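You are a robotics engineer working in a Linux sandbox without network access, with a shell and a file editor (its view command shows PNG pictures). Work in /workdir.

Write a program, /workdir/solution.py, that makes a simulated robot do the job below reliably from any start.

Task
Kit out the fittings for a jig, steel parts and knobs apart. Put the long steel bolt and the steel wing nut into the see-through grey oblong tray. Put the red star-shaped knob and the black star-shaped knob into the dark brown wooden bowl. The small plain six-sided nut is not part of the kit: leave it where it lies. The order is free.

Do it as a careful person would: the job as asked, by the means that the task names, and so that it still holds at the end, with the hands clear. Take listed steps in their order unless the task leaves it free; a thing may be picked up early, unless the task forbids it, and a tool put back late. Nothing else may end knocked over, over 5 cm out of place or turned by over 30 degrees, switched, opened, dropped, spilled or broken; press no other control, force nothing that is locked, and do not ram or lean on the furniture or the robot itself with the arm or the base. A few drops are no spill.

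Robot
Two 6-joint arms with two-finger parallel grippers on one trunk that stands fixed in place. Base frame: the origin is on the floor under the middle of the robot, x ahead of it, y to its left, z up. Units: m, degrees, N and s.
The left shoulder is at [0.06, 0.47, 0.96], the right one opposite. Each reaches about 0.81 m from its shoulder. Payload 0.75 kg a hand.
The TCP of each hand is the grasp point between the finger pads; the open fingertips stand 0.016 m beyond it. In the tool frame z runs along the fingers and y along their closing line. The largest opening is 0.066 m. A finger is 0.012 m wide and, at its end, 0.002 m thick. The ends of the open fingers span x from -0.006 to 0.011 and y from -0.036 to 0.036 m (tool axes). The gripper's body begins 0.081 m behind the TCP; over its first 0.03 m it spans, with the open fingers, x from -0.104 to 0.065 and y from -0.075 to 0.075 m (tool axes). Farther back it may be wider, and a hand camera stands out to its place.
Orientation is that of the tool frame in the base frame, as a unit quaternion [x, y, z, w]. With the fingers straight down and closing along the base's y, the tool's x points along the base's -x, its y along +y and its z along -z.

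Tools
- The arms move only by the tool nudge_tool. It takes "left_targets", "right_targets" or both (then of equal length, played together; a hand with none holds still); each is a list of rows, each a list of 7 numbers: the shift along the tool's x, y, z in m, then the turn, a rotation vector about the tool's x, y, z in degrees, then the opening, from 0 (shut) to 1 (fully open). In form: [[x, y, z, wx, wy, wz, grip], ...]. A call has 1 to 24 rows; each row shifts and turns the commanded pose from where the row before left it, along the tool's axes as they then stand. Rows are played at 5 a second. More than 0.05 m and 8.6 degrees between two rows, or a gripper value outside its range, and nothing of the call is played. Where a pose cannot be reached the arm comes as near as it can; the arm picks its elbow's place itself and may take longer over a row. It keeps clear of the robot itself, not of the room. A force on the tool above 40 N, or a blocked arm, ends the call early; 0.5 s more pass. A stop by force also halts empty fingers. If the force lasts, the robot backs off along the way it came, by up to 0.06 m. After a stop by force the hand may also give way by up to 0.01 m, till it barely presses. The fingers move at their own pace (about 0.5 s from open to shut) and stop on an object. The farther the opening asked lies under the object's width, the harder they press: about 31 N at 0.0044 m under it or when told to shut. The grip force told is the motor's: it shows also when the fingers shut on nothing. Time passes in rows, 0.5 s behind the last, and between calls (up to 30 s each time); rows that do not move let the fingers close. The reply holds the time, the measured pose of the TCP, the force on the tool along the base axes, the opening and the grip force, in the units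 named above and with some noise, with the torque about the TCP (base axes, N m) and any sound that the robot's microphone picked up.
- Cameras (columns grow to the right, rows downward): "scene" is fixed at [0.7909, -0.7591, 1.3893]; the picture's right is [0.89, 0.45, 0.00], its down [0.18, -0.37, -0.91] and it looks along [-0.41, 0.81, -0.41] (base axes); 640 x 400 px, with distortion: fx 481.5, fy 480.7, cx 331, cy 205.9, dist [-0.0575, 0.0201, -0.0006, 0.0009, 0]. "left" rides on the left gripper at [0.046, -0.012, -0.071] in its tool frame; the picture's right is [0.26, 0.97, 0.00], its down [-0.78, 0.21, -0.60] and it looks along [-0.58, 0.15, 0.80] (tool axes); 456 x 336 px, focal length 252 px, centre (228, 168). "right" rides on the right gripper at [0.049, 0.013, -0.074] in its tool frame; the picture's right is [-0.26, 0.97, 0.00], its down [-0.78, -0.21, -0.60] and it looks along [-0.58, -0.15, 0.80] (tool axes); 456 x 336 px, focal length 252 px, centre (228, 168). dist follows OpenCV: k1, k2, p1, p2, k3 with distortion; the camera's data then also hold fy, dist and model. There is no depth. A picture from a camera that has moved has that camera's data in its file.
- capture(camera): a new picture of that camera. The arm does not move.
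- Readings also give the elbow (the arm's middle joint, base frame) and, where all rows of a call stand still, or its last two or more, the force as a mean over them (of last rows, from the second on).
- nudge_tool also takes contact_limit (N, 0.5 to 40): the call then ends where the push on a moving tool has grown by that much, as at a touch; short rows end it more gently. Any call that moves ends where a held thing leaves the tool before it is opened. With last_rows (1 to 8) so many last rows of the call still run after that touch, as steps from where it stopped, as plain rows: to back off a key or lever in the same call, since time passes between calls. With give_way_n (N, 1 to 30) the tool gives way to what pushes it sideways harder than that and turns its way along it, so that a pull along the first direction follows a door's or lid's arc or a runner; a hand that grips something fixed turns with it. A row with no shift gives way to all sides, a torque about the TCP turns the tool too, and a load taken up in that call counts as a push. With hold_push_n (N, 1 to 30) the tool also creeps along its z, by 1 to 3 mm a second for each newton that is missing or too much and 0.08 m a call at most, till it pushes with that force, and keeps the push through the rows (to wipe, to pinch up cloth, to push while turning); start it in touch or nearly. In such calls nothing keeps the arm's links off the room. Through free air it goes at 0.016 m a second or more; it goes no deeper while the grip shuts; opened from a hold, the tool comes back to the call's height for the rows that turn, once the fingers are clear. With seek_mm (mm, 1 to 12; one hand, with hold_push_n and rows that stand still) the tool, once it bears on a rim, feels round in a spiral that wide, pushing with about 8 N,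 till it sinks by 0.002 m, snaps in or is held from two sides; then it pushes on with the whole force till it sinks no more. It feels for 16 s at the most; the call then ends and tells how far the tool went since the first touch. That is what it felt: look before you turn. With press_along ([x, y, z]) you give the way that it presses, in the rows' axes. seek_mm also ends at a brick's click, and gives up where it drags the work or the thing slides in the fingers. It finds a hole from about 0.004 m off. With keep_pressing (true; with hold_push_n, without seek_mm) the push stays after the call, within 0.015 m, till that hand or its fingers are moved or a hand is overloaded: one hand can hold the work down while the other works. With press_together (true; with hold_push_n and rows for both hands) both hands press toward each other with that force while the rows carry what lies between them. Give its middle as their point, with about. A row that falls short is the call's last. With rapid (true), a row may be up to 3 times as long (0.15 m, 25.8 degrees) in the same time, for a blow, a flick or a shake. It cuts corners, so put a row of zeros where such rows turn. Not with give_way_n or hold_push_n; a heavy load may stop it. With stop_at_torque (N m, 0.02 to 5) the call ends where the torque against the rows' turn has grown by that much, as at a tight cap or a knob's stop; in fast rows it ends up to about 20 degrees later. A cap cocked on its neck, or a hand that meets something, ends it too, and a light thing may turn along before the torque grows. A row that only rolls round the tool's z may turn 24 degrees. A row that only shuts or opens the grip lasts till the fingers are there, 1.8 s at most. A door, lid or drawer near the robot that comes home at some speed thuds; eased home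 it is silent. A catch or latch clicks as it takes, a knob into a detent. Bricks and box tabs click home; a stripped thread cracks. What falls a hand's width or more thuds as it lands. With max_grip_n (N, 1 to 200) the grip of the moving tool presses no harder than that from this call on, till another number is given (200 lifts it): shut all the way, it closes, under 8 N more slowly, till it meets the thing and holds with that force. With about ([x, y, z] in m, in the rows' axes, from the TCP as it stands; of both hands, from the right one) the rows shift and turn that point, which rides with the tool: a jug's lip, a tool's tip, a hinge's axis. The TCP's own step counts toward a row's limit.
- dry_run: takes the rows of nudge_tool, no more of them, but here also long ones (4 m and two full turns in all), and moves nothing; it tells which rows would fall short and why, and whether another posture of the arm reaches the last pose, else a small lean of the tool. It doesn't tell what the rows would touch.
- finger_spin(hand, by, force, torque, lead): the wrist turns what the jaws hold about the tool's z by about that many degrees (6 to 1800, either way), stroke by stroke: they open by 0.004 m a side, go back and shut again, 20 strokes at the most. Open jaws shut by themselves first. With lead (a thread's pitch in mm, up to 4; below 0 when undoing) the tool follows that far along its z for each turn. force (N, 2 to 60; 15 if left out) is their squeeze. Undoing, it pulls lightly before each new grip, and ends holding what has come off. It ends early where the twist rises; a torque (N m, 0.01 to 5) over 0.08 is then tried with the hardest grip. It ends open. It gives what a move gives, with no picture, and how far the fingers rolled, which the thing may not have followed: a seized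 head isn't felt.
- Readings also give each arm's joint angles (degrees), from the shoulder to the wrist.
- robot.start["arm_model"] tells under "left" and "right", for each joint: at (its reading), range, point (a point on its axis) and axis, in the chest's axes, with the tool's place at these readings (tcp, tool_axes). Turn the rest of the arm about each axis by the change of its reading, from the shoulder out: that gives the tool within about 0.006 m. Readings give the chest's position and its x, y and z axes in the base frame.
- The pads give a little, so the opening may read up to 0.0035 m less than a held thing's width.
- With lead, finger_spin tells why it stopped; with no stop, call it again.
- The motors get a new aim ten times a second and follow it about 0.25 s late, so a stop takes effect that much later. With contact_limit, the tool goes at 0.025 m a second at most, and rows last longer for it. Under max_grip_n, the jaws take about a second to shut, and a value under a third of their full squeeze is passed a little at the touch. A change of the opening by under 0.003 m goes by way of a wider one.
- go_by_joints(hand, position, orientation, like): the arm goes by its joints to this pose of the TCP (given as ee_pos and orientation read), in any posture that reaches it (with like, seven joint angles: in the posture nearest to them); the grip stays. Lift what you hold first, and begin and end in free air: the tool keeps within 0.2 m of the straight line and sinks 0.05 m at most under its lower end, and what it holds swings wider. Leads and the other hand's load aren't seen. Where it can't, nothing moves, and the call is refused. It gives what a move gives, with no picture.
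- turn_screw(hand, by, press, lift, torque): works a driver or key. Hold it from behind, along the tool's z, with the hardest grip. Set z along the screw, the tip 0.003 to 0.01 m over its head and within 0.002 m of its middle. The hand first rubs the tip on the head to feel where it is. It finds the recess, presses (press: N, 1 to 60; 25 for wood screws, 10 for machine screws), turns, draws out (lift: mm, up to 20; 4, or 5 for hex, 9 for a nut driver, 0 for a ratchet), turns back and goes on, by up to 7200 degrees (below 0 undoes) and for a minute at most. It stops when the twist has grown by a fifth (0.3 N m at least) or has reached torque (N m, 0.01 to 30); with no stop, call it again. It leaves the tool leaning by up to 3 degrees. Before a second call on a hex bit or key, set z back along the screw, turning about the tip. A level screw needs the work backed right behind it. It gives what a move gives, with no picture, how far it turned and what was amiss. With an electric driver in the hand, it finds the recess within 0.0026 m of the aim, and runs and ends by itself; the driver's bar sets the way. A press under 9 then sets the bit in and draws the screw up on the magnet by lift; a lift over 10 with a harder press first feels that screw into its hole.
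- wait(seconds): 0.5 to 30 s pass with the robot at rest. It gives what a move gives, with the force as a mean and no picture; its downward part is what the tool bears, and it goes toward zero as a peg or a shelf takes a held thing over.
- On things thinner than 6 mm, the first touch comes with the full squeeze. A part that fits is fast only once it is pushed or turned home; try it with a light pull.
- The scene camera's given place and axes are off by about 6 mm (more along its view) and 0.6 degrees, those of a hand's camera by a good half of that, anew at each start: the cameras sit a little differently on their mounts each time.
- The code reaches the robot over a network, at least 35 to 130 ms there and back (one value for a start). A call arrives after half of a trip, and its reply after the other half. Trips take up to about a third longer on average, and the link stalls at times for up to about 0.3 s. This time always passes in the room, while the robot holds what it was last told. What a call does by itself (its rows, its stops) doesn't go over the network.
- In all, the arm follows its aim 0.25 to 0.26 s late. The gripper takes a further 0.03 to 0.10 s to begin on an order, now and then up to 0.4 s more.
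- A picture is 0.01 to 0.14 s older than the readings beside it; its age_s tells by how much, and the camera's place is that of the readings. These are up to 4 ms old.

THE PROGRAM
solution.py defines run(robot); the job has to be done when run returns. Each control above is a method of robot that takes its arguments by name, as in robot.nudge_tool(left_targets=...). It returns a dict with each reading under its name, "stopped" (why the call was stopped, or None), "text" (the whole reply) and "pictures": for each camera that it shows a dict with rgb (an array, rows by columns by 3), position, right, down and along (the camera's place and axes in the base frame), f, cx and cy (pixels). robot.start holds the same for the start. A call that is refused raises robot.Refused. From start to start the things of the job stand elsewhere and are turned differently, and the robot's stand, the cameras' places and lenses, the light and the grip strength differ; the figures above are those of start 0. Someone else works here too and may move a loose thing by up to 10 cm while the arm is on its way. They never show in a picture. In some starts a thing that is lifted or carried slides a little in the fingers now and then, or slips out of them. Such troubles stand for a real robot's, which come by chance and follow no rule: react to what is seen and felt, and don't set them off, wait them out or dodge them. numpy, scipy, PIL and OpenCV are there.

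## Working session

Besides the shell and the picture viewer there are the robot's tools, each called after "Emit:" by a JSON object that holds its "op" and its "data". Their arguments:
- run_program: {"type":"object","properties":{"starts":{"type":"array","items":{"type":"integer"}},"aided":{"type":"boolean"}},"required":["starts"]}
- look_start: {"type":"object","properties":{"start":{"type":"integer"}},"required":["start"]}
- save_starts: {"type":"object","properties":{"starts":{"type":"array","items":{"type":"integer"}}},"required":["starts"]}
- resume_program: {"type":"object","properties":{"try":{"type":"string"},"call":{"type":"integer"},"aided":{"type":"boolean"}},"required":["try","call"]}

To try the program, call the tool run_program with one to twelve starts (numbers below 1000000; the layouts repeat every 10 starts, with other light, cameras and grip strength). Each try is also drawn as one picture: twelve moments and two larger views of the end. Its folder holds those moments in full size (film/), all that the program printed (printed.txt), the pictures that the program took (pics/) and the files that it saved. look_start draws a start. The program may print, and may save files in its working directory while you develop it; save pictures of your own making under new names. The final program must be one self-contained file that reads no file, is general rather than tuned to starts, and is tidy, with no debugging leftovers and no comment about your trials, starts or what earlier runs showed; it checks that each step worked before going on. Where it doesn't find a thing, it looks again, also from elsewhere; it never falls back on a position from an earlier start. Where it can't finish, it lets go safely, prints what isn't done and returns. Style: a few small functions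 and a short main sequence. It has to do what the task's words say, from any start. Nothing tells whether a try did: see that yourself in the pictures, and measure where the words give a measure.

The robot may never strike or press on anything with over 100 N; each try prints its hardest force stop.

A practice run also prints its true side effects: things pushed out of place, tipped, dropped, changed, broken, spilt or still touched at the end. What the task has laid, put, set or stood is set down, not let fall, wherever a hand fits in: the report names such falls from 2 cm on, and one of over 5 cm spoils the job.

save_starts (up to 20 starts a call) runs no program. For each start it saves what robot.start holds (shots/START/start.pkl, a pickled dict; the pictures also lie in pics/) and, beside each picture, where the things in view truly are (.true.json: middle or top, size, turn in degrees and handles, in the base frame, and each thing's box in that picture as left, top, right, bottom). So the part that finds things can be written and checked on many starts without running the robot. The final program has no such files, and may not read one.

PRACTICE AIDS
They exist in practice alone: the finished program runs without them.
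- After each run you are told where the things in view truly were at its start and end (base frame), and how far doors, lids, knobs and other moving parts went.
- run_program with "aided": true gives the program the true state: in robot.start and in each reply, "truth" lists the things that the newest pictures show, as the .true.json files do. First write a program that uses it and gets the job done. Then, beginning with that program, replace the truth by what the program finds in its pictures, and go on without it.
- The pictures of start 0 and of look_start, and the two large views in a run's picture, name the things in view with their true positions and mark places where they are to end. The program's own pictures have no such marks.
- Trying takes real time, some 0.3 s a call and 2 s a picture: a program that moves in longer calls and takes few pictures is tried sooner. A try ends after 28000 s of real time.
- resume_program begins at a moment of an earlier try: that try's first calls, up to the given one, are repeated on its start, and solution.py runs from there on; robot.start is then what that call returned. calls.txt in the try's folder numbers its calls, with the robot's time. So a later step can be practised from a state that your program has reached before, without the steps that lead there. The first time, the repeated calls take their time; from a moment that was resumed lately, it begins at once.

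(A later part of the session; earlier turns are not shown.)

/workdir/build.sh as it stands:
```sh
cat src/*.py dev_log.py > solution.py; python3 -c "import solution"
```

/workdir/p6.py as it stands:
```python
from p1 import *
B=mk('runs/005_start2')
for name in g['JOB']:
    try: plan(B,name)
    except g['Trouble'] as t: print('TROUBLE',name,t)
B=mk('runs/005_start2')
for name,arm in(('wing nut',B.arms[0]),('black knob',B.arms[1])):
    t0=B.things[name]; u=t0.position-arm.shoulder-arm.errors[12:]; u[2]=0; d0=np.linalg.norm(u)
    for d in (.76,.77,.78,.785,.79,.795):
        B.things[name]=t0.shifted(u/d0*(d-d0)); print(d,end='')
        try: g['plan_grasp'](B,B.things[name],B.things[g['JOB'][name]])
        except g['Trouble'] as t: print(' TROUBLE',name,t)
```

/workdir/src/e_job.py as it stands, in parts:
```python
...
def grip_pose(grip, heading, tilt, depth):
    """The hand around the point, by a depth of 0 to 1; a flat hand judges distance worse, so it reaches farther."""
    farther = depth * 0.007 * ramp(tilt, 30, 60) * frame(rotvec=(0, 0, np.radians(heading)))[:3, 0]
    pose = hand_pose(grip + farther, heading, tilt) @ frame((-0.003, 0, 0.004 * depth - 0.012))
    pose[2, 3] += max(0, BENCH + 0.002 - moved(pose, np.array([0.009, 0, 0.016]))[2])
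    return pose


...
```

View /workdir/v/a.png

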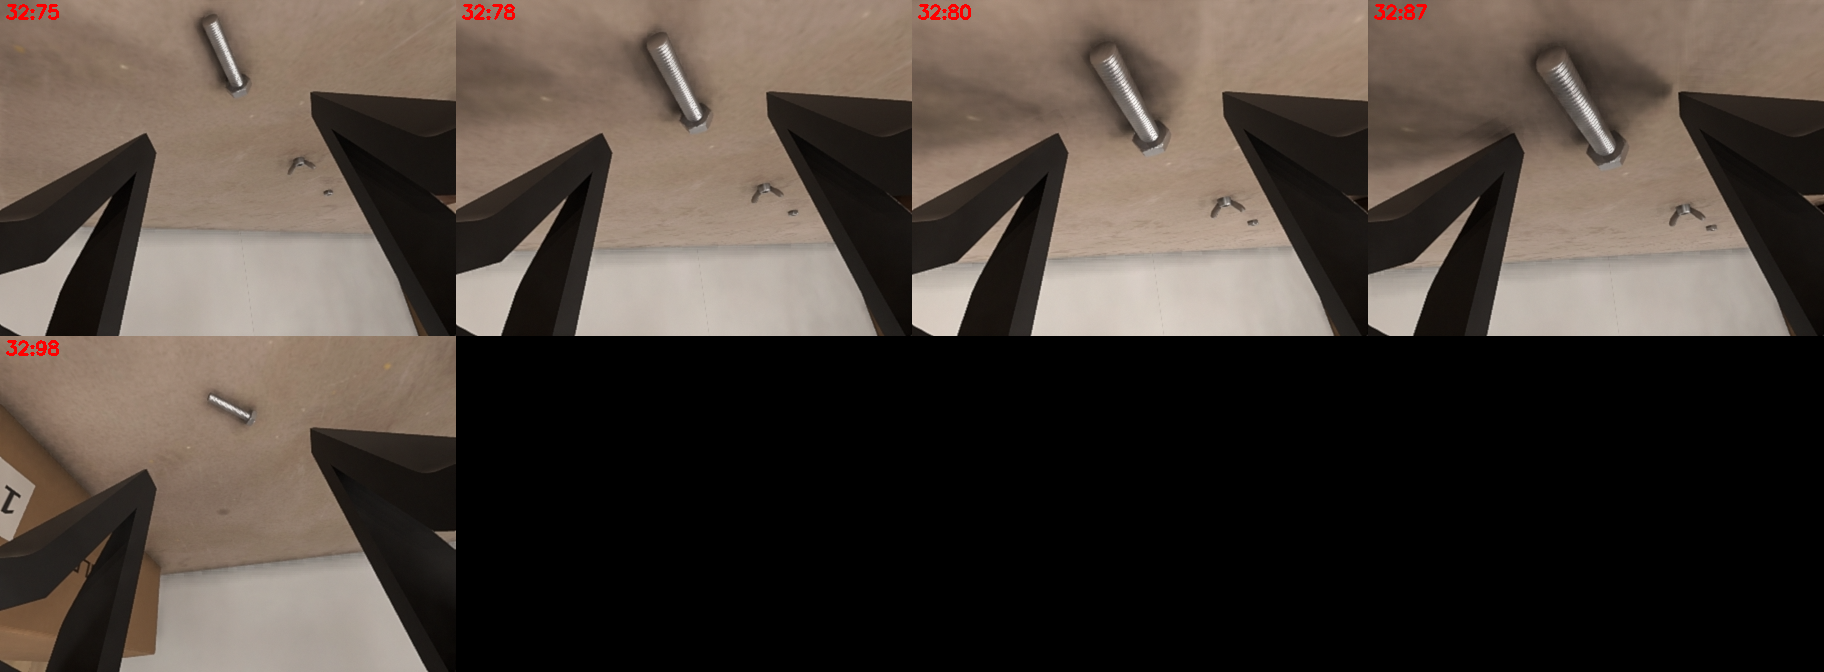

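```bash
cd /workdir && for d in runs/0{09,10,11,12,13,14,15,16,17,18,19,20}_*; do m=$(grep -E "^(bolt|wing nut|red knob|black knob|parking): " $d/printed.txt | tr '\n' ';'); [ -n "$m" ] && echo "$d $m"; done; ls -d runs/0{09,10,11,12,13,14,15,16,17,18,19,20}_* | wc -l; grep -h "gripped bolt" runs/0{09,10,11,12,13,14,19,20}_*/printed.txt | cut -d' ' -f3- | sort -k3 | head -70
```

```text
runs/009_start25 red knob: it is not where it was;
runs/009_start28 black knob: it is not where it was;
runs/010_start30 black knob: it is not where it was;
runs/010_start31 wing nut: it is not where it was;
runs/010_start32 bolt: it is not where it was;wing nut: the grip missed it;wing nut: it is not seen in the tray;black knob: it is not where it was;black knob: it is not where it was;black knob: it is not where it was;black knob: it is not where it was;black knob: it is not where it was;black knob: it is not where it was;black knob: it is not where it was;black knob: it is not where it was;black knob: it is not where it was;black knob: it is not where it was;black knob: it is not where it was;black knob: it is not where it was;black knob: it is not where it was;black knob: it is not where it was;black knob: it is not where it was;black knob: it is not where it was;
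runs/010_start34 bolt: it is not seen in the tray;bolt: the bolt is nowhere to be seen;bolt: the bolt is nowhere to be seen;
runs/010_start35 black knob: it is not seen in the bowl;
runs/010_start37 bolt: it is not where it was;
runs/011_start0 bolt: it slipped out of the fingers;wing nut: it slipped out of the fingers;black knob: it slipped out of the fingers;black knob: neither hand can get at it;black knob: neither hand can get at it;black knob: neither hand can get at it;black knob: neither hand can get at it;black knob: neither hand can get at it;black knob: neither hand can get at it;black knob: neither hand can get at it;black knob: neither hand can get at it;black knob: neither hand can get at it;black knob: neither hand can get at it;black knob: neither hand can get at it;black knob: neither hand can get at it;black knob: neither hand can get at it;black knob: neither hand can get at it;black knob: neither hand can get at it;
runs/011_start3 bolt: it slipped out of the fingers;red knob: it slipped out of the fingers;
runs/011_start4 bolt: it slipped out of the fingers;wing nut: it slipped out of the fingers;red knob: it slipped out of the fingers;
runs/011_start6 bolt: it slipped out of the fingers;wing nut: it slipped out of the fingers;red knob: it slipped out of the fingers;
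runs/012_start38 bolt: it slipped out of the fingers;
runs/012_start41 bolt: it is not where it was;
runs/012_start42 red knob: it is not where it was;
runs/012_start46 black knob: it is not seen in the bowl;black knob: it is not seen in the bowl;black knob: it is not seen in the bowl;black knob: the left arm was stopped: stopped in row 13 (left hand): the force on the tool passed its limit at 40 N (the readings are from after the stop) (hand on the other arm); the commanded pose is now the measured one;black knob: the left arm was stopped: stopped in row 19 (left hand): the force on the tool passed its limit at 40 N (the readings are from after the stop) (hand on the other arm); the commanded pose is now the measured one;black knob: the left arm was stopped: stopped in row 12 (left hand): the force on the tool passed its limit at 40 N (the readings are from after the stop) (hand on the other arm); the commanded pose is now the measured one;black knob: the left arm was stopped: stopped in row 14 (left hand): the force on the tool passed its limit at 40 N (the readings are from after the stop) (hand on the other arm); the commanded pose is now the measured one;black knob: the left arm was stopped: stopped in row 12 (left hand): the force on the tool passed its limit at 40 N (the readings are from after the stop) (hand on the other arm); the commanded pose is now the measured one;black knob: the black knob is nowhere to be seen;
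runs/013_start41 bolt: it slipped out of the fingers;
runs/014_start1 red knob: it is not where it was;
runs/014_start2 black knob: there is no way into the bowl;black knob: the bowl is not where it was;
runs/014_start5 bolt: it is not where it was;
runs/015_start48 bolt: it is not where it was;
runs/015_start50 bolt: it slipped out of the fingers;bolt: the tray is not where it was;bolt: it is not where it was;
runs/015_start52 wing nut: the grip missed it;wing nut: the grip missed it;
runs/019_start50 bolt: the tray is not where it was;bolt: it slipped out of the fingers;
runs/019_start52 wing nut: the grip missed it;wing nut: neither hand can get at it;wing nut: neither hand can get at it;wing nut: neither hand can get at it;wing nut: neither hand can get at it;wing nut: neither hand can get at it;wing nut: neither hand can get at it;wing nut: neither hand can get at it;wing nut: neither hand can get at it;wing nut: neither hand can get at it;wing nut: neither hand can get at it;wing nut: neither hand can get at it;wing nut: neither hand can get at it;wing nut: neither hand can get at it;wing nut: neither hand can get at it;wing nut: neither hand can get at it;
runs/020_start32 bolt: it is not where it was;bolt: the grip missed it;
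runs/020_start42 bolt: it slipped out of the fingers;
runs/020_start52 bolt: it is not where it was;
51
 gripped bolt 0.0 24.4 at [ 5.7 -0.7 11.7]
 gripped bolt 0.0081 32.9 at [ 4.5 -0.6 11. ]
 gripped bolt 0.0082 33.0 at [ 1.3 -0.9 11.1]
 gripped bolt 0.0083 24.7 at [ 4.  -0.8 11.4]
 gripped bolt 0.0083 29.1 at [6.8 0.4 9.9]
 gripped bolt 0.0083 30.5 at [ 5.1  0.  11.5]
 gripped bolt 0.0083 33.1 at [ 6.   1.  10.9]
 gripped bolt 0.0083 33.2 at [ 3.8  0.8 10. ]
 gripped bolt 0.0084 21.0 at [ 3.5  1.1 12.3]
 gripped bolt 0.0084 25.6 at [6.1 0.2 9.3]
 gripped bolt 0.0084 26.4 at [ 3.9  0.7 11.1]
 gripped bolt 0.0084 27.9 at [ 3.3 -1.3 10.8]
 gripped bolt 0.0084 29.0 at [ 4.7  1.  10.6]
 gripped bolt 0.0084 30.0 at [ 5.4  0.4 11. ]
 gripped bolt 0.0084 30.4 at [ 4.8 -0.5 10.2]
 gripped bolt 0.0084 30.6 at [ 5.7  0.4 11. ]
 gripped bolt 0.0084 31.0 at [ 3.9  0.4 10.7]
 gripped bolt 0.0084 32.9 at [ 3.2 -0.5 10. ]
 gripped bolt 0.0084 32.9 at [4.6 0.9 9.7]
 gripped bolt 0.0084 32.9 at [4.7 0.3 9.8]
 gripped bolt 0.0084 33.0 at [ 4.6  1.  11.3]
 gripped bolt 0.0084 33.0 at [ 5.4 -0.9 10.2]
 gripped bolt 0.0084 33.1 at [4.5 0.5 9.8]
 gripped bolt 0.0084 33.2 at [ 3.5  0.5 11.1]
 gripped bolt 0.0084 33.2 at [ 5.2 -0.4 11.4]
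 gripped bolt 0.0084 33.3 at [ 6.4  0.6 10.8]
 gripped bolt 0.0085 21.1 at [ 4.4  0.5 12. ]
 gripped bolt 0.0085 21.3 at [ 5.6  0.4 11.2]
 gripped bolt 0.0085 24.8 at [ 4.   0.8 10.2]
 gripped bolt 0.0085 26.5 at [ 5.7  0.6 11. ]
 gripped bolt 0.0085 31.8 at [ 4.5 -0.  11.5]
 gripped bolt 0.0085 31.8 at [ 5.1  0.6 10.9]
 gripped bolt 0.0085 32.5 at [3.4 1.4 9.5]
 gripped bolt 0.0085 32.6 at [ 4.3 -0.5 11.7]
 gripped bolt 0.0085 32.8 at [ 5.6  1.3 10.4]
 gripped bolt 0.0085 32.9 at [ 5.3  0.3 10.9]
 gripped bolt 0.0085 33.0 at [ 4.6 -0.3 10.2]
 gripped bolt 0.0086 19.9 at [ 3.5  0.3 10.4]
 gripped bolt 0.0086 25.1 at [ 3.8  0.3 10.3]
 gripped bolt 0.0086 25.1 at [ 4.  -0.8 11.3]
 gripped bolt 0.0086 26.9 at [ 5.2  0.2 10.4]
 gripped bolt 0.0086 31.2 at [ 3.2 -0.3 11.4]
 gripped bolt 0.0086 33.2 at [4.4 0.2 9.8]
 gripped bolt 0.0086 33.3 at [ 4.4  0.6 10.4]
 gripped bolt 0.0087 20.6 at [ 4.5 -0.5 11.4]
 gripped bolt 0.0087 26.0 at [ 5.5  0.8 10.7]
 gripped bolt 0.0087 26.9 at [ 4.7  0.2 10.5]
 gripped bolt 0.0087 27.5 at [ 3.  -0.2 10.4]
 gripped bolt 0.0087 30.9 at [7.5 1.1 9.5]
 gripped bolt 0.0089 31.1 at [ 3.7  0.5 10. ]
```

```bash
cd /workdir && cp -r src src_bak20 && sed -i 's/pose\[2, 3\] += max(0, BENCH + 0.002 - moved(pose, np.array(\[0.009, 0, 0.016\]))\[2\])/pose[2, 3] += max(0, BENCH + 0.001 - moved(pose, np.array([0.009, 0, 0.016]))[2])/' src/e_job.py && grep -n "BENCH + 0.001" src/e_job.py && sh build.sh && python3 p6.py | grep -v "cand\|times"
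```

```text
19:    pose[2, 3] += max(0, BENCH + 0.001 - moved(pose, np.array([0.009, 0, 0.016]))[2])
 grasp bolt right margin 3 tilt 36 heading 44 yaw 233 open 0.066 D 0.568
 release cost 6.6 tilt 36 load [-0.01 -0.02  0.01] bottom 0.004 D 0.456 back 0.000 wide -0.003
 grasp wing nut right margin 3 tilt 60 heading 6 yaw 157 open 0.066 D 0.595
 release cost 10.5 tilt 40 load [0.04 0.04 0.01] bottom 0.004 D 0.502 back 0.000 wide -0.009
 grasp red knob left margin 3 tilt 46 heading -25 yaw 0 open 0.066 D 0.447
 release cost 21.5 tilt 60 load [-0.02  0.01  0.04] bottom 0.023 D 0.568 back 0.000 wide -0.000
 grasp black knob left margin 3 tilt 70 heading -17 yaw 0 open 0.066 D 0.603
 release cost 28.2 tilt 60 load [-0.03 -0.02  0.05] bottom 0.030 D 0.582 back 0.008 wide 0.000
0.76 grasp wing nut right margin 3 tilt 60 heading 6 yaw 157 open 0.066 D 0.602
0.77 grasp wing nut right margin 3 tilt 60 heading 11 yaw 157 open 0.066 D 0.603
0.78 TROUBLE wing nut neither hand can get at it
0.785 TROUBLE wing nut neither hand can get at it
0.79 TROUBLE wing nut neither hand can get at it
0.795 TROUBLE wing nut neither hand can get at it
0.76 grasp black knob left margin 3 tilt 68 heading -17 yaw 0 open 0.066 D 0.581
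0.77 grasp black knob left margin 3 tilt 70 heading -17 yaw 0 open 0.066 D 0.587
0.78 grasp black knob left margin 3 tilt 70 heading -17 yaw 0 open 0.066 D 0.597
0.785 grasp black knob left margin 3 tilt 70 heading -17 yaw 0 open 0.066 D 0.602
0.79 grasp black knob left margin 3 tilt 70 heading -17 yaw 0 open 0.066 D 0.602
0.795 grasp black knob left margin 3 tilt 70 heading -17 yaw 0 open 0.066 D 0.601
```

Emit:
{"op": "run_program", "data": {"starts": [32,10,11,13,14,15], "aided": true}}

```text
start 32: the program ran to its end; ended at 261 s after 202 calls; force stops 0; side effects: none; picture: runs/021_start32/film.png
truly, at the start (base frame, m): bolt middle [0.69, -0.302, 0.939], turned -125.0 degrees; clear parts tray middle [0.507, -0.135, 0.947], turned 134.0 degrees; wing nut middle [0.762, -0.178, 0.94], turned 154.0 degrees; star knob middle [0.557, 0.244, 0.95], turned -26.0 degrees; turned walnut bowl middle [0.695, 0.103, 0.957], turned -14.0 degrees; star knob middle [0.793, 0.255, 0.95], turned 40.0 degrees
truly, at the end (base frame, m): bolt middle [0.481, -0.162, 0.942], turned -145.0 degrees; clear parts tray middle [0.506, -0.136, 0.947], turned 134.0 degrees; wing nut middle [0.543, -0.114, 0.943], turned 174.0 degrees; star knob middle [0.689, 0.112, 0.956], turned -30.0 degrees; turned walnut bowl middle [0.695, 0.103, 0.957], turned -14.0 degrees; star knob middle [0.674, 0.092, 0.969], turned 30.0 degrees
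truly, parts that move: end chest top drawer slides from 0 (shut) to 420 (open) mm: 0 at the start, 0 to 0 on the way, 0 at the end; end chest second drawer slides from 0 (shut) to 420 (open) mm: 0 at the start, 0 to 0 on the way, 0 at the end
 gap 0.164
[181 233s]    go left err [ 2.2  2.5 -0.3] turn 0.5 D 0.549 F [10.1, -14.9, 12.5] open 0.0659 
[182 235s]    go right err [ 2.6 -0.6 -2.3] turn 0.6 D 0.578 F [-20.0, -16.0, -10.8] open 0.0659 
[183 236s]    go right err [-1.  -0.4  0.8] turn 0.6 D 0.578 F [-23.3, -17.8, -14.8] open 0.0659 
[184 236s]   follow tray [ 0.   0.  -0.7  0. ] 0.95/0.3
[184 236s]   inside wing nut 0 [ 5.460e-01 -1.260e-01  3.043e+00  2.000e-03] 0.59/1.0 [array([-0.,  0.,  0.])]
[184 236s]   way right [ 0.45 -0.09  1.18] gap 0.087
[185 238s]    go right err [ 7.1  2.8 -5.5] turn 1.1 D 0.556 F [17.1, 17.5, 14.1] open 0.0659 
[186 239s]    go right err [-1.   1.9 -0.9] turn 0.7 D 0.556 F [12.5, 13.4, 8.3] open 0.0659 
[187 240s]    go right err [ 0.  -1.2  0.6] turn 0.5 D 0.556 F [8.8, 8.8, 3.6] open 0.0659 
[188 243s]    go left err [ 9.9 -6.7  1. ] turn 0.5 D 0.584 F [3.0, -3.0, 5.9] open 0.0659 
[189 244s]    go left err [  0.4   0.6 -14.4] turn 1.5 D 0.584 F [15.2, -8.9, 2.1] open 0.0659 
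[190 245s]    go left err [0.  1.2 6.2] turn 0.8 D 0.584 F [0.0, -0.1, -7.1] open 0.0659 
[191 246s]    go left err [-0.1  1.2  8.9] turn 0.7 D 0.584 F [-21.1, 12.6, -8.5] open 0.0659 
[192 247s]    go left err [ 0.1 -1.6  2.4] turn 0.4 D 0.584 F [0.8, -0.1, 5.2] open 0.0659 
[193 247s]   follow bowl [ 0.9 -0.5  0.   0. ] 0.80/1.0
[193 247s]   inside red knob 0 [0.696 0.113 0.    0.01 ] 0.76/0.5 [array([11., 13.,  0.])]
[193 247s]   way right [ 0.45 -0.11  1.18] gap 0.169
[194 249s]    go right err [-2.8  1.1  0.1] turn 0.3 D 0.547 F [16.1, 16.5, 13.9] open 0.0659 
[195 250s]    go left err [-1.3  0.7 -3.2] turn 0.7 D 0.576 F [25.3, -15.6, 7.1] open 0.0659 
[196 251s]    go left err [-0.1 -1.   2.1] turn 0.2 D 0.576 F [-14.5, 10.4, -6.1] open 0.0659 
[197 251s]   follow bowl [0. 0. 0. 0.] 0.82/1.0
[197 251s]   inside black knob 0 [0.696 0.071 0.    0.01 ] 0.83/0.9 [array([ 1., -1.,  0.])]
[198 254s]    go right err [-6.5 -0.3  5.5] turn 1.3 D 0.474 F [9.4, 6.4, 8.4] open 0.0659 
[199 255s]    go right err [ 1.9  0.5 -4.9] turn 1.2 D 0.474 F [-10.9, -5.6, -12.6] open 0.0659 
[200 256s]    go right err [-0.7 -1.7  3.8] turn 0.9 D 0.474 F [1.0, 1.7, -4.4] open 0.0659 
[201 260s]    go left err [ 3.  -0.3  7.2] turn 3.6 D 0.479 F [9.9, -7.5, 7.0] open 0.0659 
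[202 261s]    go left err [-0.2  0.6  0.1] turn 0.7 D 0.479 F [10.0, -3.9, 8.0] open 0.0659 
The bolt is in the tray.
The wing nut is in the tray.
The red knob is in the bowl.
The black knob is in the bowl.
peak MB 471 cpu 24.801287

start 10: the program ran to its end; ended at 262 s after 195 calls; force stops 0; side effects: none; picture: runs/021_start10/film.png
truly, at the start (base frame, m): bolt middle [0.497, -0.342, 0.939], turned -45.0 degrees; clear parts tray middle [0.593, -0.165, 0.947], turned -107.0 degrees; wing nut middle [0.574, -0.279, 0.94], turned 99.0 degrees; star knob middle [0.459, 0.195, 0.95], turned -117.0 degrees; turned walnut bowl middle [0.522, 0.053, 0.957], turned -168.0 degrees; star knob middle [0.733, 0.202, 0.95], turned 113.0 degrees; spare bar lamp middle [0.528, 0.667, 0.941], turned -172.0 degrees
truly, at the end (base frame, m): bolt middle [0.551, -0.164, 0.942], turned 51.0 degrees; clear parts tray middle [0.592, -0.166, 0.947], turned -107.0 degrees; wing nut middle [0.613, -0.171, 0.943], turned 50.0 degrees; star knob middle [0.535, 0.049, 0.956], turned -120.0 degrees; turned walnut bowl middle [0.522, 0.053, 0.957], turned -168.0 degrees; star knob middle [0.498, 0.048, 0.964], turned 90.0 degrees; spare bar lamp middle [0.528, 0.667, 0.941], turned -172.0 degrees
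1.2 ] gap 0.083
[175 234s]    go left err [-3.  -1.3  6.1] turn 1.1 D 0.565 F [12.9, -15.7, 12.2] open 0.0659 
[176 235s]    go left err [ 0.7  0.6 -6.2] turn 0.6 D 0.565 F [0.6, -1.4, 8.0] open 0.0659 
[177 238s]    go right err [ 6.7  6.8 -6.8] turn 1.0 D 0.559 F [-21.3, -13.3, -11.8] open 0.0657 
[178 239s]    go right err [ 3.1 -0.5  0.3] turn 0.3 D 0.559 F [21.7, 15.4, 10.1] open 0.0657 
[179 239s]   follow tray [ 2.6 -1.3 -3.6  0. ] 0.92/0.9
[179 239s]   inside bolt 0 [ 0.544 -0.165  0.911  0.002] 0.46/1.0 [array([-1., -1.,  0.])]
[179 239s]   way left [0.39 0.05 1.17] gap 0.153
[180 241s]    go left err [ 0.9 -0.9 -3.9] turn 1.0 D 0.546 F [13.3, -17.8, 10.9] open 0.0659 
[181 242s]    go left err [-0.1 -0.5 -0.8] turn 0.4 D 0.546 F [10.9, -11.1, 5.5] open 0.0659 
[182 243s]    go right err [ 0.4 -0.7  1.9] turn 0.3 D 0.576 F [-16.4, -9.5, -7.2] open 0.0657 
[183 243s]   follow tray [-2.6  0.6  2.9  0. ] 0.94/0.6
[183 243s]   inside wing nut 0 [ 0.611 -0.165  0.847  0.002] 0.52/1.0 [array([ 0., -1.,  0.])]
[183 243s]   way right [ 0.34 -0.12  1.23] gap 0.084
[184 247s]    go right err [-2.5  3.3  2.4] turn 1.0 D 0.557 F [-0.2, -2.2, -10.9] open 0.0657 
[185 248s]    go right err [-1.5  3.  -1. ] turn 0.4 D 0.557 F [10.4, 16.1, 16.3] open 0.0657 
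[186 250s]    go left err [ 2.2 -1.7  1.2] turn 1.6 D 0.579 F [-19.3, 15.6, -11.8] open 0.0659 
[187 251s]    go left err [ 0.9 -1.6 -2.6] turn 0.5 D 0.579 F [22.8, -19.7, 10.2] open 0.0659 
[188 251s]   follow bowl [0.  0.5 0.  0. ] 0.82/0.8
[188 251s]   inside red knob 0 [0.535 0.074 0.    0.01 ] 0.69/0.6 [array([ 7., 16.,  0.])]
[188 251s]   way right [ 0.32 -0.13  1.23] gap 0.136
[189 253s]    go right err [ 1.7 -0.2  1.6] turn 0.5 D 0.544 F [10.9, 12.8, 16.4] open 0.0657 
[190 254s]    go left err [ 0.4 -0.3  0.4] turn 0.3 D 0.570 F [20.9, -18.1, 10.0] open 0.0659 
[191 254s]   follow bowl [0. 0. 0. 0.] 0.81/1.0
[191 254s]   inside black knob 0 [0.505 0.05  0.    0.01 ] 0.86/1.0 [array([1., 0., 0.])]
[192 256s]    go right err [ 2.8 -0.7  3.3] turn 1.3 D 0.473 F [11.1, 7.5, 9.8] open 0.0657 
[193 258s]    go right err [ 1.5  0.4 -0.7] turn 0.4 D 0.473 F [11.4, 4.9, 10.7] open 0.0657 
[194 261s]    go left err [ 0.1 11.4  7.6] turn 3.6 D 0.477 F [9.7, -5.9, 7.0] open 0.0659 
[195 262s]    go left err [ 3.9 -0.1 -2.9] turn 0.5 D 0.477 F [-9.1, 6.1, -10.3] open 0.0659 
The bolt is in the tray.
The wing nut is in the tray.
The red knob is in the bowl.
The black knob is in the bowl.
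peak MB 521 cpu 30.954761

start 11: the program ran to its end; ended at 244 s after 182 calls; force stops 0; side effects: none; picture: runs/021_start11/film.png
truly, at the start (base frame, m): bolt middle [0.56, -0.307, 0.939], turned 88.0 degrees; clear parts tray middle [0.456, -0.003, 0.947], turned -98.0 degrees; wing nut middle [0.61, -0.059, 0.94], turned 32.0 degrees; star knob middle [0.462, 0.32, 0.95], turned -86.0 degrees; turned walnut bowl middle [0.448, 0.198, 0.957], turned -85.0 degrees; star knob middle [0.633, 0.319, 0.95], turned 127.0 degrees; end chest top drawer middle [0.514, -0.48, 0.785], slid to 0.0 (shut 0.0, open 0.42)
truly, at the end (base frame, m): bolt middle [0.421, 0.01, 0.942], turned 71.0 degrees; clear parts tray middle [0.452, -0.002, 0.947], turned -98.0 degrees; star knob middle [0.442, 0.205, 0.956], turned -93.0 degrees; turned walnut bowl middle [0.448, 0.198, 0.957], turned -85.0 degrees; star knob middle [0.456, 0.177, 0.965], turned 113.0 degrees; end chest top drawer middle [0.514, -0.48, 0.785], slid to 0.0 (shut 0.0, open 0.42)
truly, parts that move: end chest top drawer slides from 0 (shut) to 420 (open) mm: 0 at the start, 0 to 0 on the way, 0 at the end; end chest second drawer slides from 0 (shut) to 420 (open) mm: 0 at the start, 0 to 0 on the way, 0 at the end; end chest third drawer slides from 0 (shut) to 420 (open) mm: 0 at the start, 0 to 0 on the way, 0 at the end
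-9.2, -13.0] open 0.0656 
[162 218s]    go right err [-1.8 -2.4  4.5] turn 0.4 D 0.489 F [0.9, 2.4, -8.4] open 0.0656 
[163 220s]    go left err [-3.  -0.2  0.3] turn 0.3 D 0.574 F [1.7, -0.9, -3.1] open 0.0661 
[164 220s]   follow tray [ 2.6  3.2 -1.8  0. ] 0.93/0.9
[164 220s]   inside bolt 0 [0.421 0.004 1.246 0.002] 0.50/1.0 [array([-1.,  2.,  0.])]
[164 220s]   way right [ 0.3  -0.17  1.22] gap 0.101
[165 222s]    go right err [-0.7  3.2  3.5] turn 0.9 D 0.515 F [-8.3, -8.2, -10.9] open 0.0656 
[166 223s]    go right err [-0.2 -1.9  3.4] turn 0.4 D 0.515 F [8.9, 10.5, 12.2] open 0.0656 
[167 224s]    go left err [-2.7  0.7 14.1] turn 1.4 D 0.586 F [-6.9, 5.9, -2.0] open 0.0661 
[168 225s]    go left err [0.  0.2 1.4] turn 0.3 D 0.586 F [4.3, -4.1, 9.0] open 0.0661 
[169 225s]   follow tray [-4.5  0.6 -1.4  0. ] 0.95/0.3
[169 225s]   inside wing nut 0 [0.497 0.007 1.246 0.002] 0.71/1.0 [array([-1.,  0.,  0.])]
[169 225s]   way right [ 0.28 -0.03  1.2 ] gap 0.059
[170 228s]    go right err [ 0.8  2.3 -1.2] turn 0.6 D 0.553 F [-6.9, -15.0, -11.3] open 0.0656 
[171 230s]    go right err [-0.9 -1.4  2.6] turn 0.2 D 0.553 F [7.7, 17.4, 14.4] open 0.0656 
[172 232s]    go left err [-0.5 -0.8  4.6] turn 0.6 D 0.555 F [10.0, -7.6, 1.8] open 0.0661 
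[173 233s]    go left err [1.8 0.1 0.7] turn 0.4 D 0.555 F [19.5, -14.1, 10.5] open 0.0661 
[174 233s]   follow bowl [-1.4  0.   0.   0. ] 0.84/0.9
[174 233s]   inside red knob 0 [0.441 0.209 0.    0.01 ] 0.80/1.0 [array([-2.,  2.,  0.])]
[174 233s]   way right [ 0.29 -0.05  1.2 ] gap 0.168
[175 234s]    go right err [ 0.3 -1.8  2.4] turn 0.2 D 0.542 F [7.4, 16.1, 14.3] open 0.0656 
[176 235s]    go left err [ 1.1  0.7 -0.7] turn 0.5 D 0.579 F [-20.7, 15.1, -14.0] open 0.0661 
[177 235s]   follow bowl [ 0.9 -0.5  0.   0. ] 0.82/0.7
[177 235s]   inside black knob 0 [0.458 0.177 0.    0.01 ] 0.79/1.0 [array([-1., -1.,  0.])]
[178 239s]    go right err [ 3.8 -6.6 -0.2] turn 1.0 D 0.471 F [9.3, 7.0, 7.2] open 0.0656 
[179 240s]    go right err [ 2.9 -0.  -3. ] turn 0.6 D 0.471 F [-8.8, -5.9, -11.3] open 0.0656 
[180 242s]    go left err [ 0.1  0.2 10.2] turn 2.2 D 0.476 F [10.4, -5.6, 8.9] open 0.0661 
[181 243s]    go left err [ 3.  -0.6 -4. ] turn 1.1 D 0.476 F [1.3, -0.6, 6.1] open 0.0661 
[182 244s]    go left err [-0.7  1.   2.1] turn 0.5 D 0.476 F [7.6, -2.8, 5.0] open 0.0661 
The bolt is in the tray.
The wing nut is in the tray.
The red knob is in the bowl.
The black knob is in the bowl.
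peak MB 514 cpu 31.646328

start 13: the program ran to its end; ended at 242 s after 190 calls; force stops 0; side effects: none; picture: runs/021_start13/film.png
truly, at the start (base frame, m): bolt middle [0.528, -0.238, 0.939], turned -156.0 degrees; clear parts tray middle [0.556, -0.057, 0.947], turned 89.0 degrees; wing nut middle [0.62, -0.184, 0.94], turned 125.0 degrees; star knob middle [0.518, 0.282, 0.95], turned 180.0 degrees; turned walnut bowl middle [0.509, 0.131, 0.957], turned 159.0 degrees; star knob middle [0.683, 0.197, 0.95], turned 94.0 degrees
truly, at the end (base frame, m): clear parts tray middle [0.554, -0.058, 0.947], turned 89.0 degrees; wing nut middle [0.576, -0.046, 0.943], turned -159.0 degrees; star knob middle [0.521, 0.129, 0.956], turned -172.0 degrees; turned walnut bowl middle [0.51, 0.131, 0.957], turned 158.0 degrees; star knob middle [0.491, 0.148, 0.963], turned 102.0 degrees
truly, parts that move: narrow chest top drawer slides from 0 (shut) to 420 (open) mm: 0 at the start, 0 to 0 on the way, 0 at the end
 [ 2.1  2.4 -2. ] turn 0.2 D 0.584 F [25.8, 24.6, 13.4] open 0.0657 
[173 219s]   follow tray [5.1 0.  0.  0. ] 0.93/0.8
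[173 219s]   inside bolt 0 [ 5.250e-01 -4.100e-02  3.516e+00  2.000e-03] 0.46/1.0 [array([-3., -2.,  0.])]
[173 219s]   inside bolt 0 [ 5.450e-01 -5.000e-02  4.813e+00  2.000e-03] 0.34/1.0 [array([ 21., -13.,   0.])]
[173 219s]   way left [0.38 0.12 1.22] gap 0.094
[174 221s]    go left err [-0.2 -0.5 -0.7] turn 0.8 D 0.571 F [-14.6, 16.1, -19.5] open 0.0658 
[175 222s]    go left err [ 1.3 -0.5  1. ] turn 0.3 D 0.571 F [15.6, -17.5, 20.0] open 0.0658 
[176 223s]    go right err [ 0.4 -0.7  2.1] turn 0.7 D 0.558 F [23.4, 20.4, 8.3] open 0.0657 
[177 224s]    go right err [ 0.2 -0.1  0.8] turn 0.5 D 0.558 F [21.4, 19.2, 8.7] open 0.0657 
[178 224s]   follow tray [-6.4  0.   0.   0. ] 0.91/0.4
[178 224s]   inside wing nut 0 [ 0.577 -0.047  0.473  0.002] 0.53/1.0 [array([-2., -2.,  0.])]
[178 224s]   inside wing nut 0 [ 0.552 -0.085  1.695  0.002] 0.44/1.0 [array([-27., -39.,   0.])]
[178 224s]   way right [ 0.33 -0.08  1.21] gap 0.107
[179 227s]    go right err [-6.8 -0.1 -4. ] turn 0.7 D 0.546 F [-0.2, -1.3, -10.7] open 0.0657 
[180 228s]    go right err [-1.2  2.1  0.3] turn 0.3 D 0.546 F [-9.4, -16.1, -16.0] open 0.0657 
[181 230s]    go left err [ 3.9 -5.5 -4.9] turn 0.6 D 0.561 F [-20.0, 15.7, -11.9] open 0.0658 
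[182 231s]    go left err [ 0.9 -1.4 -1.3] turn 0.3 D 0.561 F [22.3, -17.3, 11.0] open 0.0658 
[183 231s]   follow bowl [0.  0.5 0.  0. ] 0.76/0.9
[183 231s]   inside red knob 1 [0.516 0.135 2.667 0.01 ] 0.72/1.0 [array([-3.,  2., 14.])]
[183 231s]   way right [ 0.32 -0.07  1.21] gap 0.167
[184 233s]    go right err [ 0.4  2.7 -1.4] turn 0.4 D 0.545 F [11.9, 18.2, 15.2] open 0.0657 
[185 234s]    go left err [ 0.7 -0.7  0.9] turn 0.3 D 0.571 F [-21.2, 15.8, -13.3] open 0.0658 
[186 234s]   follow bowl [ 0.  -0.5  0.   0. ] 0.76/1.0
[186 234s]   inside black knob 0 [0.499 0.145 0.    0.01 ] 0.89/1.0 [array([-1., -1.,  0.])]
[187 237s]    go right err [ 2.8 -6.  -2.8] turn 1.8 D 0.475 F [12.0, 7.9, 9.5] open 0.0657 
[188 238s]    go right err [-0.6  0.4 -0.9] turn 0.3 D 0.475 F [2.2, -0.2, -6.4] open 0.0657 
[189 240s]    go left err [ 3.6 -0.5 11.2] turn 1.3 D 0.475 F [12.8, -8.3, 9.3] open 0.0658 
[190 242s]    go left err [ 0.1 -1.4 -1. ] turn 0.4 D 0.475 F [11.8, -5.5, 11.9] open 0.0658 
The bolt is in the tray.
The wing nut is in the tray.
The red knob is in the bowl.
The black knob is in the bowl.
peak MB 501 cpu 27.3315

start 14: the program ran to its end; ended at 259 s after 190 calls; force stops 0; side effects: none; picture: runs/021_start14/film.png
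truly, at the start (base frame, m): bolt middle [0.411, -0.401, 0.939], turned -48.0 degrees; clear parts tray middle [0.453, -0.252, 0.947], turned -153.0 degrees; wing nut middle [0.612, -0.248, 0.94], turned 146.0 degrees; star knob middle [0.369, 0.186, 0.95], turned -131.0 degrees; turned walnut bowl middle [0.406, -0.033, 0.957], turned -16.0 degrees; star knob middle [0.504, 0.178, 0.95], turned 10.0 degrees; spare bar lamp middle [0.527, 0.667, 0.941], turned -172.0 degrees; nut middle [0.607, -0.1, 0.934], turned -180.0 degrees
truly, at the end (base frame, m): bolt middle [0.471, -0.285, 0.942], turned 24.0 degrees; clear parts tray middle [0.453, -0.252, 0.947], turned -153.0 degrees; wing nut middle [0.457, -0.231, 0.943], turned -147.0 degrees; star knob middle [0.399, -0.023, 0.956], turned -142.0 degrees; turned walnut bowl middle [0.406, -0.033, 0.957], turned -17.0 degrees; star knob middle [0.425, -0.051, 0.963], turned -5.0 degrees; nut middle [0.607, -0.1, 0.934], turned -180.0 degrees; spare bar lamp middle [0.527, 0.667, 0.941], turned -172.0 degrees
truly, parts that move: end chest top drawer slides from 0 (shut) to 420 (open) mm: 0 at the start, 0 to 0 on the way, 0 at the end; end chest second drawer slides from 0 (shut) to 420 (open) mm: 0 at the start, 0 to 0 on the way, 0 at the end
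urn 0.7 D 0.572 F [-1.4, -0.3, -9.4] open 0.066 
[169 231s]    go left err [1.3 0.1 2.7] turn 0.8 D 0.572 F [-6.7, 15.4, -10.2] open 0.066 
[170 232s]    go right err [ 1.5 -3.  -0.5] turn 0.5 D 0.541 F [-18.8, -12.3, -11.9] open 0.0657 
[171 233s]    go right err [0.7 0.3 0. ] turn 0.2 D 0.541 F [10.3, 4.4, 3.7] open 0.0657 
[172 233s]   follow tray [0.6 0.6 0.  0. ] 0.95/0.8
[172 233s]   inside wing nut 0 [ 0.45  -0.238  0.55   0.002] 0.47/1.0 [array([0., 0., 0.])]
[172 233s]   way left [0.23 0.18 1.23] gap 0.144
[173 236s]    go left err [ 2.1  0.8 10.6] turn 2.0 D 0.500 F [5.9, -11.6, 12.0] open 0.066 
[174 237s]    go left err [ 2.6 -2.5 -4.8] turn 1.0 D 0.500 F [1.3, 0.1, 3.9] open 0.066 
[175 238s]    go left err [ 0.8 -1.4 -1.4] turn 0.3 D 0.500 F [5.4, -8.5, 8.9] open 0.066 
[176 241s]    go right err [11.4  1.  -1.2] turn 0.4 D 0.577 F [-14.6, -20.5, -13.0] open 0.0657 
[177 242s]    go right err [ 2.   0.3 -2.7] turn 0.5 D 0.577 F [19.5, 26.2, 13.4] open 0.0657 
[178 243s]    go right err [ 0.7  0.3 -0.5] turn 0.5 D 0.577 F [-0.6, -1.2, -10.7] open 0.0657 
[179 243s]   follow bowl [ 1.4 -3.2  0.   0. ] 0.82/0.9
[179 243s]   inside red knob 0 [ 0.392 -0.027  0.     0.01 ] 0.82/1.0 [array([-1., -1.,  0.])]
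[179 243s]   way left [0.25 0.15 1.23] gap 0.102
[180 245s]    go left err [ 0.5 -4.5 -1.6] turn 0.4 D 0.521 F [-6.4, 11.9, -15.0] open 0.066 
[181 246s]    go right err [-2.9  2.8  3. ] turn 0.8 D 0.570 F [18.6, 24.2, 12.9] open 0.0657 
[182 247s]    go right err [-1.2  0.4  2.4] turn 0.8 D 0.570 F [2.8, 4.6, 6.0] open 0.0657 
[183 247s]   follow bowl [ 0.  -0.9  0.   0. ] 0.78/0.8
[183 247s]   inside black knob 0 [ 0.417 -0.051  0.     0.01 ] 0.82/1.0 [array([-2.,  7.,  0.])]
[184 251s]    go right err [-2.9  1.5 13.4] turn 2.9 D 0.476 F [11.8, 8.5, 8.9] open 0.0657 
[185 252s]    go right err [ 2.   1.8 -2.3] turn 0.5 D 0.476 F [0.2, 1.2, 8.2] open 0.0657 
[186 253s]    go right err [ 0.7  0.6 -0.3] turn 0.3 D 0.476 F [11.0, 8.3, 7.5] open 0.0657 
[187 256s]    go left err [3.4 7.5 5.8] turn 0.7 D 0.475 F [5.7, -2.8, 5.1] open 0.066 
[188 257s]    go left err [-3.5  2.4  8. ] turn 2.2 D 0.475 F [12.0, -4.9, 11.8] open 0.066 
[189 258s]    go left err [-3.1  1.7  2.1] turn 0.9 D 0.475 F [-1.0, 0.8, 2.3] open 0.066 
[190 259s]    go left err [-1.1 -0.6 -2.1] turn 0.3 D 0.475 F [-7.8, 5.6, -9.3] open 0.066 
The bolt is in the tray.
The wing nut is in the tray.
The red knob is in the bowl.
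The black knob is in the bowl.
peak MB 525 cpu 31.386353

start 15: the program ran to its end; ended at 255 s after 183 calls; force stops 0; side effects: none; picture: runs/021_start15/film.png
truly, at the start (base frame, m): bolt middle [0.474, -0.334, 0.939], turned -48.0 degrees; clear parts tray middle [0.519, -0.082, 0.948], turned 93.0 degrees; wing nut middle [0.544, -0.295, 0.94], turned 58.0 degrees; star knob middle [0.553, 0.294, 0.95], turned -166.0 degrees; turned walnut bowl middle [0.488, 0.073, 0.957], turned -99.0 degrees; star knob middle [0.631, 0.296, 0.95], turned 116.0 degrees
truly, at the end (base frame, m): bolt middle [0.48, -0.085, 0.942], turned 20.0 degrees; clear parts tray middle [0.518, -0.083, 0.948], turned 93.0 degrees; wing nut middle [0.536, -0.084, 0.943], turned 18.0 degrees; star knob middle [0.5, 0.068, 0.956], turned 180.0 degrees; turned walnut bowl middle [0.488, 0.072, 0.957], turned -100.0 degrees; star knob middle [0.468, 0.087, 0.962], turned 105.0 degrees
truly, parts that move: end chest top drawer slides from 0 (shut) to 420 (open) mm: 0 at the start, 0 to 0 on the way, 0 at the end; end chest second drawer slides from 0 (shut) to 420 (open) mm: 0 at the start, 0 to 0 on the way, 0 at the end
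] gap 0.099
[163 227s]    go left err [-1.8 -4.7  1. ] turn 0.6 D 0.548 F [0.8, 0.1, -9.9] open 0.0662 
[164 228s]    go left err [-0.8 -1.7  1.3] turn 0.6 D 0.548 F [7.5, -16.9, 17.2] open 0.0662 
[165 230s]    go right err [ 4.9 10.1 -7.7] turn 1.0 D 0.584 F [-23.8, -20.4, -14.6] open 0.0655 
[166 231s]    go right err [ 1.3  1.  -0.2] turn 0.5 D 0.584 F [23.8, 21.9, 12.6] open 0.0655 
[167 231s]   follow tray [-0.6  0.6 -1.1  0. ] 0.93/0.9
[167 231s]   inside bolt 0 [ 0.479 -0.089  0.348  0.002] 0.62/1.0 [array([1., 1., 0.])]
[167 231s]   way left [0.35 0.1  1.22] gap 0.095
[168 233s]    go left err [ 1.5 -1.9 -0.6] turn 0.3 D 0.571 F [-13.1, 16.4, -20.2] open 0.0662 
[169 235s]    go right err [ 1.6 -1.7  0.6] turn 0.5 D 0.566 F [22.2, 17.7, 10.2] open 0.0655 
[170 235s]   follow tray [0.6 0.6 2.1 0. ] 0.94/0.5
[170 235s]   inside wing nut 0 [ 0.541 -0.087  0.373  0.002] 0.63/1.0 [array([0., 1., 0.])]
[170 235s]   way right [ 0.32 -0.12  1.23] gap 0.105
[171 238s]    go right err [-6.3  2.9 -1.3] turn 0.7 D 0.554 F [0.4, -0.6, -10.6] open 0.0655 
[172 239s]    go right err [-0.   2.6 -2.5] turn 0.3 D 0.554 F [-11.0, -12.1, -17.4] open 0.0655 
[173 241s]    go left err [ 3.2 -1.  -5.5] turn 0.7 D 0.579 F [-21.3, 19.0, -14.3] open 0.0662 
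[174 242s]    go left err [-0.1  0.8 -4.3] turn 0.9 D 0.579 F [10.4, -8.1, 0.4] open 0.0662 
[175 242s]   follow bowl [-0.5  0.   0.   0. ] 0.82/0.9
[175 242s]   inside red knob 1 [0.501 0.068 2.641 0.01 ] 0.80/1.0 [array([ 0., -2., 14.])]
[175 242s]   way right [ 0.3  -0.12  1.23] gap 0.137
[176 244s]    go right err [0.7 0.3 1.4] turn 0.4 D 0.550 F [9.7, 11.0, 10.0] open 0.0655 
[177 245s]    go left err [ 0.3 -0.6  2.7] turn 0.6 D 0.564 F [20.4, -19.9, 12.5] open 0.0662 
[178 246s]    go left err [-1.9 -0.3 -0.1] turn 0.5 D 0.564 F [-4.9, 5.5, -0.7] open 0.0662 
[179 246s]   follow bowl [ 0.5 -0.5  0.   0. ] 0.80/1.0
[179 246s]   inside black knob 0 [0.481 0.077 0.    0.01 ] 0.87/1.0 [array([-1.,  1.,  0.])]
[180 250s]    go right err [ 0.9 -4.8 -0.4] turn 1.9 D 0.477 F [10.9, 6.2, 9.4] open 0.0655 
[181 251s]    go right err [ 2.5  1.4 -4.7] turn 1.0 D 0.477 F [-10.0, -6.4, -12.0] open 0.0655 
[182 254s]    go left err [ 0.  -1.4 13.8] turn 1.8 D 0.473 F [11.6, -8.2, 10.2] open 0.0662 
[183 254s]    go left err [ 1.1  0.5 -0.5] turn 0.4 D 0.473 F [12.1, -5.2, 12.3] open 0.0662 
The bolt is in the tray.
The wing nut is in the tray.
The red knob is in the bowl.
The black knob is in the bowl.
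peak MB 525 cpu 30.519438
```

```bash
cd /workdir && for s in 32 10 11 13 14 15; do echo "== $s"; grep -E "^[a-z ]+: |stop" runs/021_start$s/printed.txt | cut -c1-170; grep -B4 -E "gripped (bolt|wing)" runs/021_start$s/printed.txt | grep -v "follow\|^--" | cut -c1-130; done
```

```text
== 32
[47 69s]    go right err [1.7 0.3 1.8] turn 0.4 D 0.567 F [-19.6, -3.7, -0.9] open 0.0658 
[48 70s]    go right err [ 0.4  0.6 -0.1] turn 0.3 D 0.567 F [21.0, 4.0, -0.3] open 0.0658 
[50 72s]  gripped bolt 0.0083 31.0 at [6.5 0.8 8.6]
[79 108s]    go right err [2.  0.5 0.6] turn 0.3 D 0.588 F [-28.1, -16.8, 0.7] open 0.0661 
[80 109s]    go right err [-0.9 -0.3 -0.5] turn 0.5 D 0.588 F [30.8, 19.4, -2.4] open 0.0661 
[82 111s]  gripped wing nut 0.0133 31.9 at [ 7.6 -0.2  7.4]
== 10
bolt: it is not where it was
[53 79s]    go right err [1.4 1.  1.8] turn 0.3 D 0.504 F [3.5, 3.0, 6.4] open 0.0658 
[55 81s]    go right err [-0.2 -0.3  0. ] turn 0.2 D 0.502 F [4.2, 6.4, 11.0] open 0.0658 
[57 83s]  gripped bolt 0.0085 33.0 at [ 3.8  0.4 10.1]
[83 118s]    go right err [-0.5  1.1  2.8] turn 0.3 D 0.562 F [6.0, 0.6, 7.0] open 0.0661 
[85 120s]    go right err [0.1 0.8 0.2] turn 0.2 D 0.559 F [6.0, 0.7, 6.1] open 0.0661 
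[87 122s]  gripped wing nut 0.0114 32.6 at [ 6.5 -0.2 11.8]
== 11
[44 67s]    go right err [1.8 0.4 3. ] turn 0.5 D 0.538 F [2.2, -0.8, 5.6] open 0.0659 
[46 69s]    go right err [-0.7 -0.4  1.1] turn 0.4 D 0.534 F [5.8, -1.0, 8.5] open 0.0659 
[48 71s]  gripped bolt 0.0087 28.7 at [ 4.5 -0.3 11.1]
[78 110s]    go right err [ 0.3  1.4 -0.9] turn 0.2 D 0.580 F [-21.5, -17.4, -3.5] open 0.0659 
[80 112s]    go right err [-0.1 -0.2  1.2] turn 0.6 D 0.584 F [-24.0, -19.2, -3.8] open 0.0659 
[82 114s]  gripped wing nut 0.0118 28.6 at [ 8.7  0.4 11.4]
== 13
[46 66s]    go right err [ 1.9 -0.3  2.4] turn 0.7 D 0.451 F [2.7, -0.4, 6.7] open 0.0662 
[47 67s]    go right err [-0.4 -0.6 -0.8] turn 0.6 D 0.451 F [-7.6, -6.7, 0.4] open 0.0661 
[49 69s]  gripped bolt 0.0082 19.7 at [4.2 0.5 9.4]
[77 101s]    go right err [3.8 3.1 7.1] turn 1.3 D 0.580 F [1.5, 1.8, 4.4] open 0.0662 
[78 102s]    go right err [1.1 0.2 0.9] turn 0.3 D 0.580 F [23.8, 17.3, 1.9] open 0.0662 
[80 104s]  gripped wing nut 0.0118 19.5 at [10.6 -0.5  9.6]
== 14
[46 71s]    go right err [ 1.6  0.5 -0.8] turn 0.2 D 0.377 F [2.1, 0.6, 8.1] open 0.066 
[47 72s]    go right err [-0.2 -0.7  1.9] turn 0.3 D 0.377 F [17.3, 5.6, -0.7] open 0.066 
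[48 73s]    go right err [-1.  -0.7  0.6] turn 0.2 D 0.377 F [2.4, 0.0, 7.1] open 0.066 
[50 75s]  gripped bolt 0.0088 22.3 at [ 3.2  1.3 10.2]
[76 109s]    go right err [-0.1  1.6  1.1] turn 0.3 D 0.566 F [5.0, 4.6, 8.0] open 0.0652 
[78 110s]    go right err [ 0.1 -0.8  0. ] turn 0.3 D 0.565 F [5.0, 3.7, 6.8] open 0.0652 
[80 112s]  gripped wing nut 0.0117 21.9 at [ 6.1  0.6 11.8]
== 15
[44 70s]    go right err [ 0.6  0.1 -0.1] turn 0.3 D 0.453 F [3.2, 1.5, 6.5] open 0.066 
[46 71s]    go right err [ 1.  -0.5  0.6] turn 0.2 D 0.449 F [3.4, 2.1, 7.0] open 0.066 
[48 74s]  gripped bolt 0.0084 33.3 at [ 4.9 -0.3 10.2]
[76 110s]    go right err [-0.2 -0.9 -0.3] turn 0.2 D 0.508 F [4.6, 0.4, 6.2] open 0.0657 
[78 112s]    go right err [-0.9 -0.6 -0.1] turn 0.3 D 0.505 F [2.5, -1.0, 10.8] open 0.0658 
[80 115s]  gripped wing nut 0.0114 33.2 at [ 3.5 -0.2 12.5]
```

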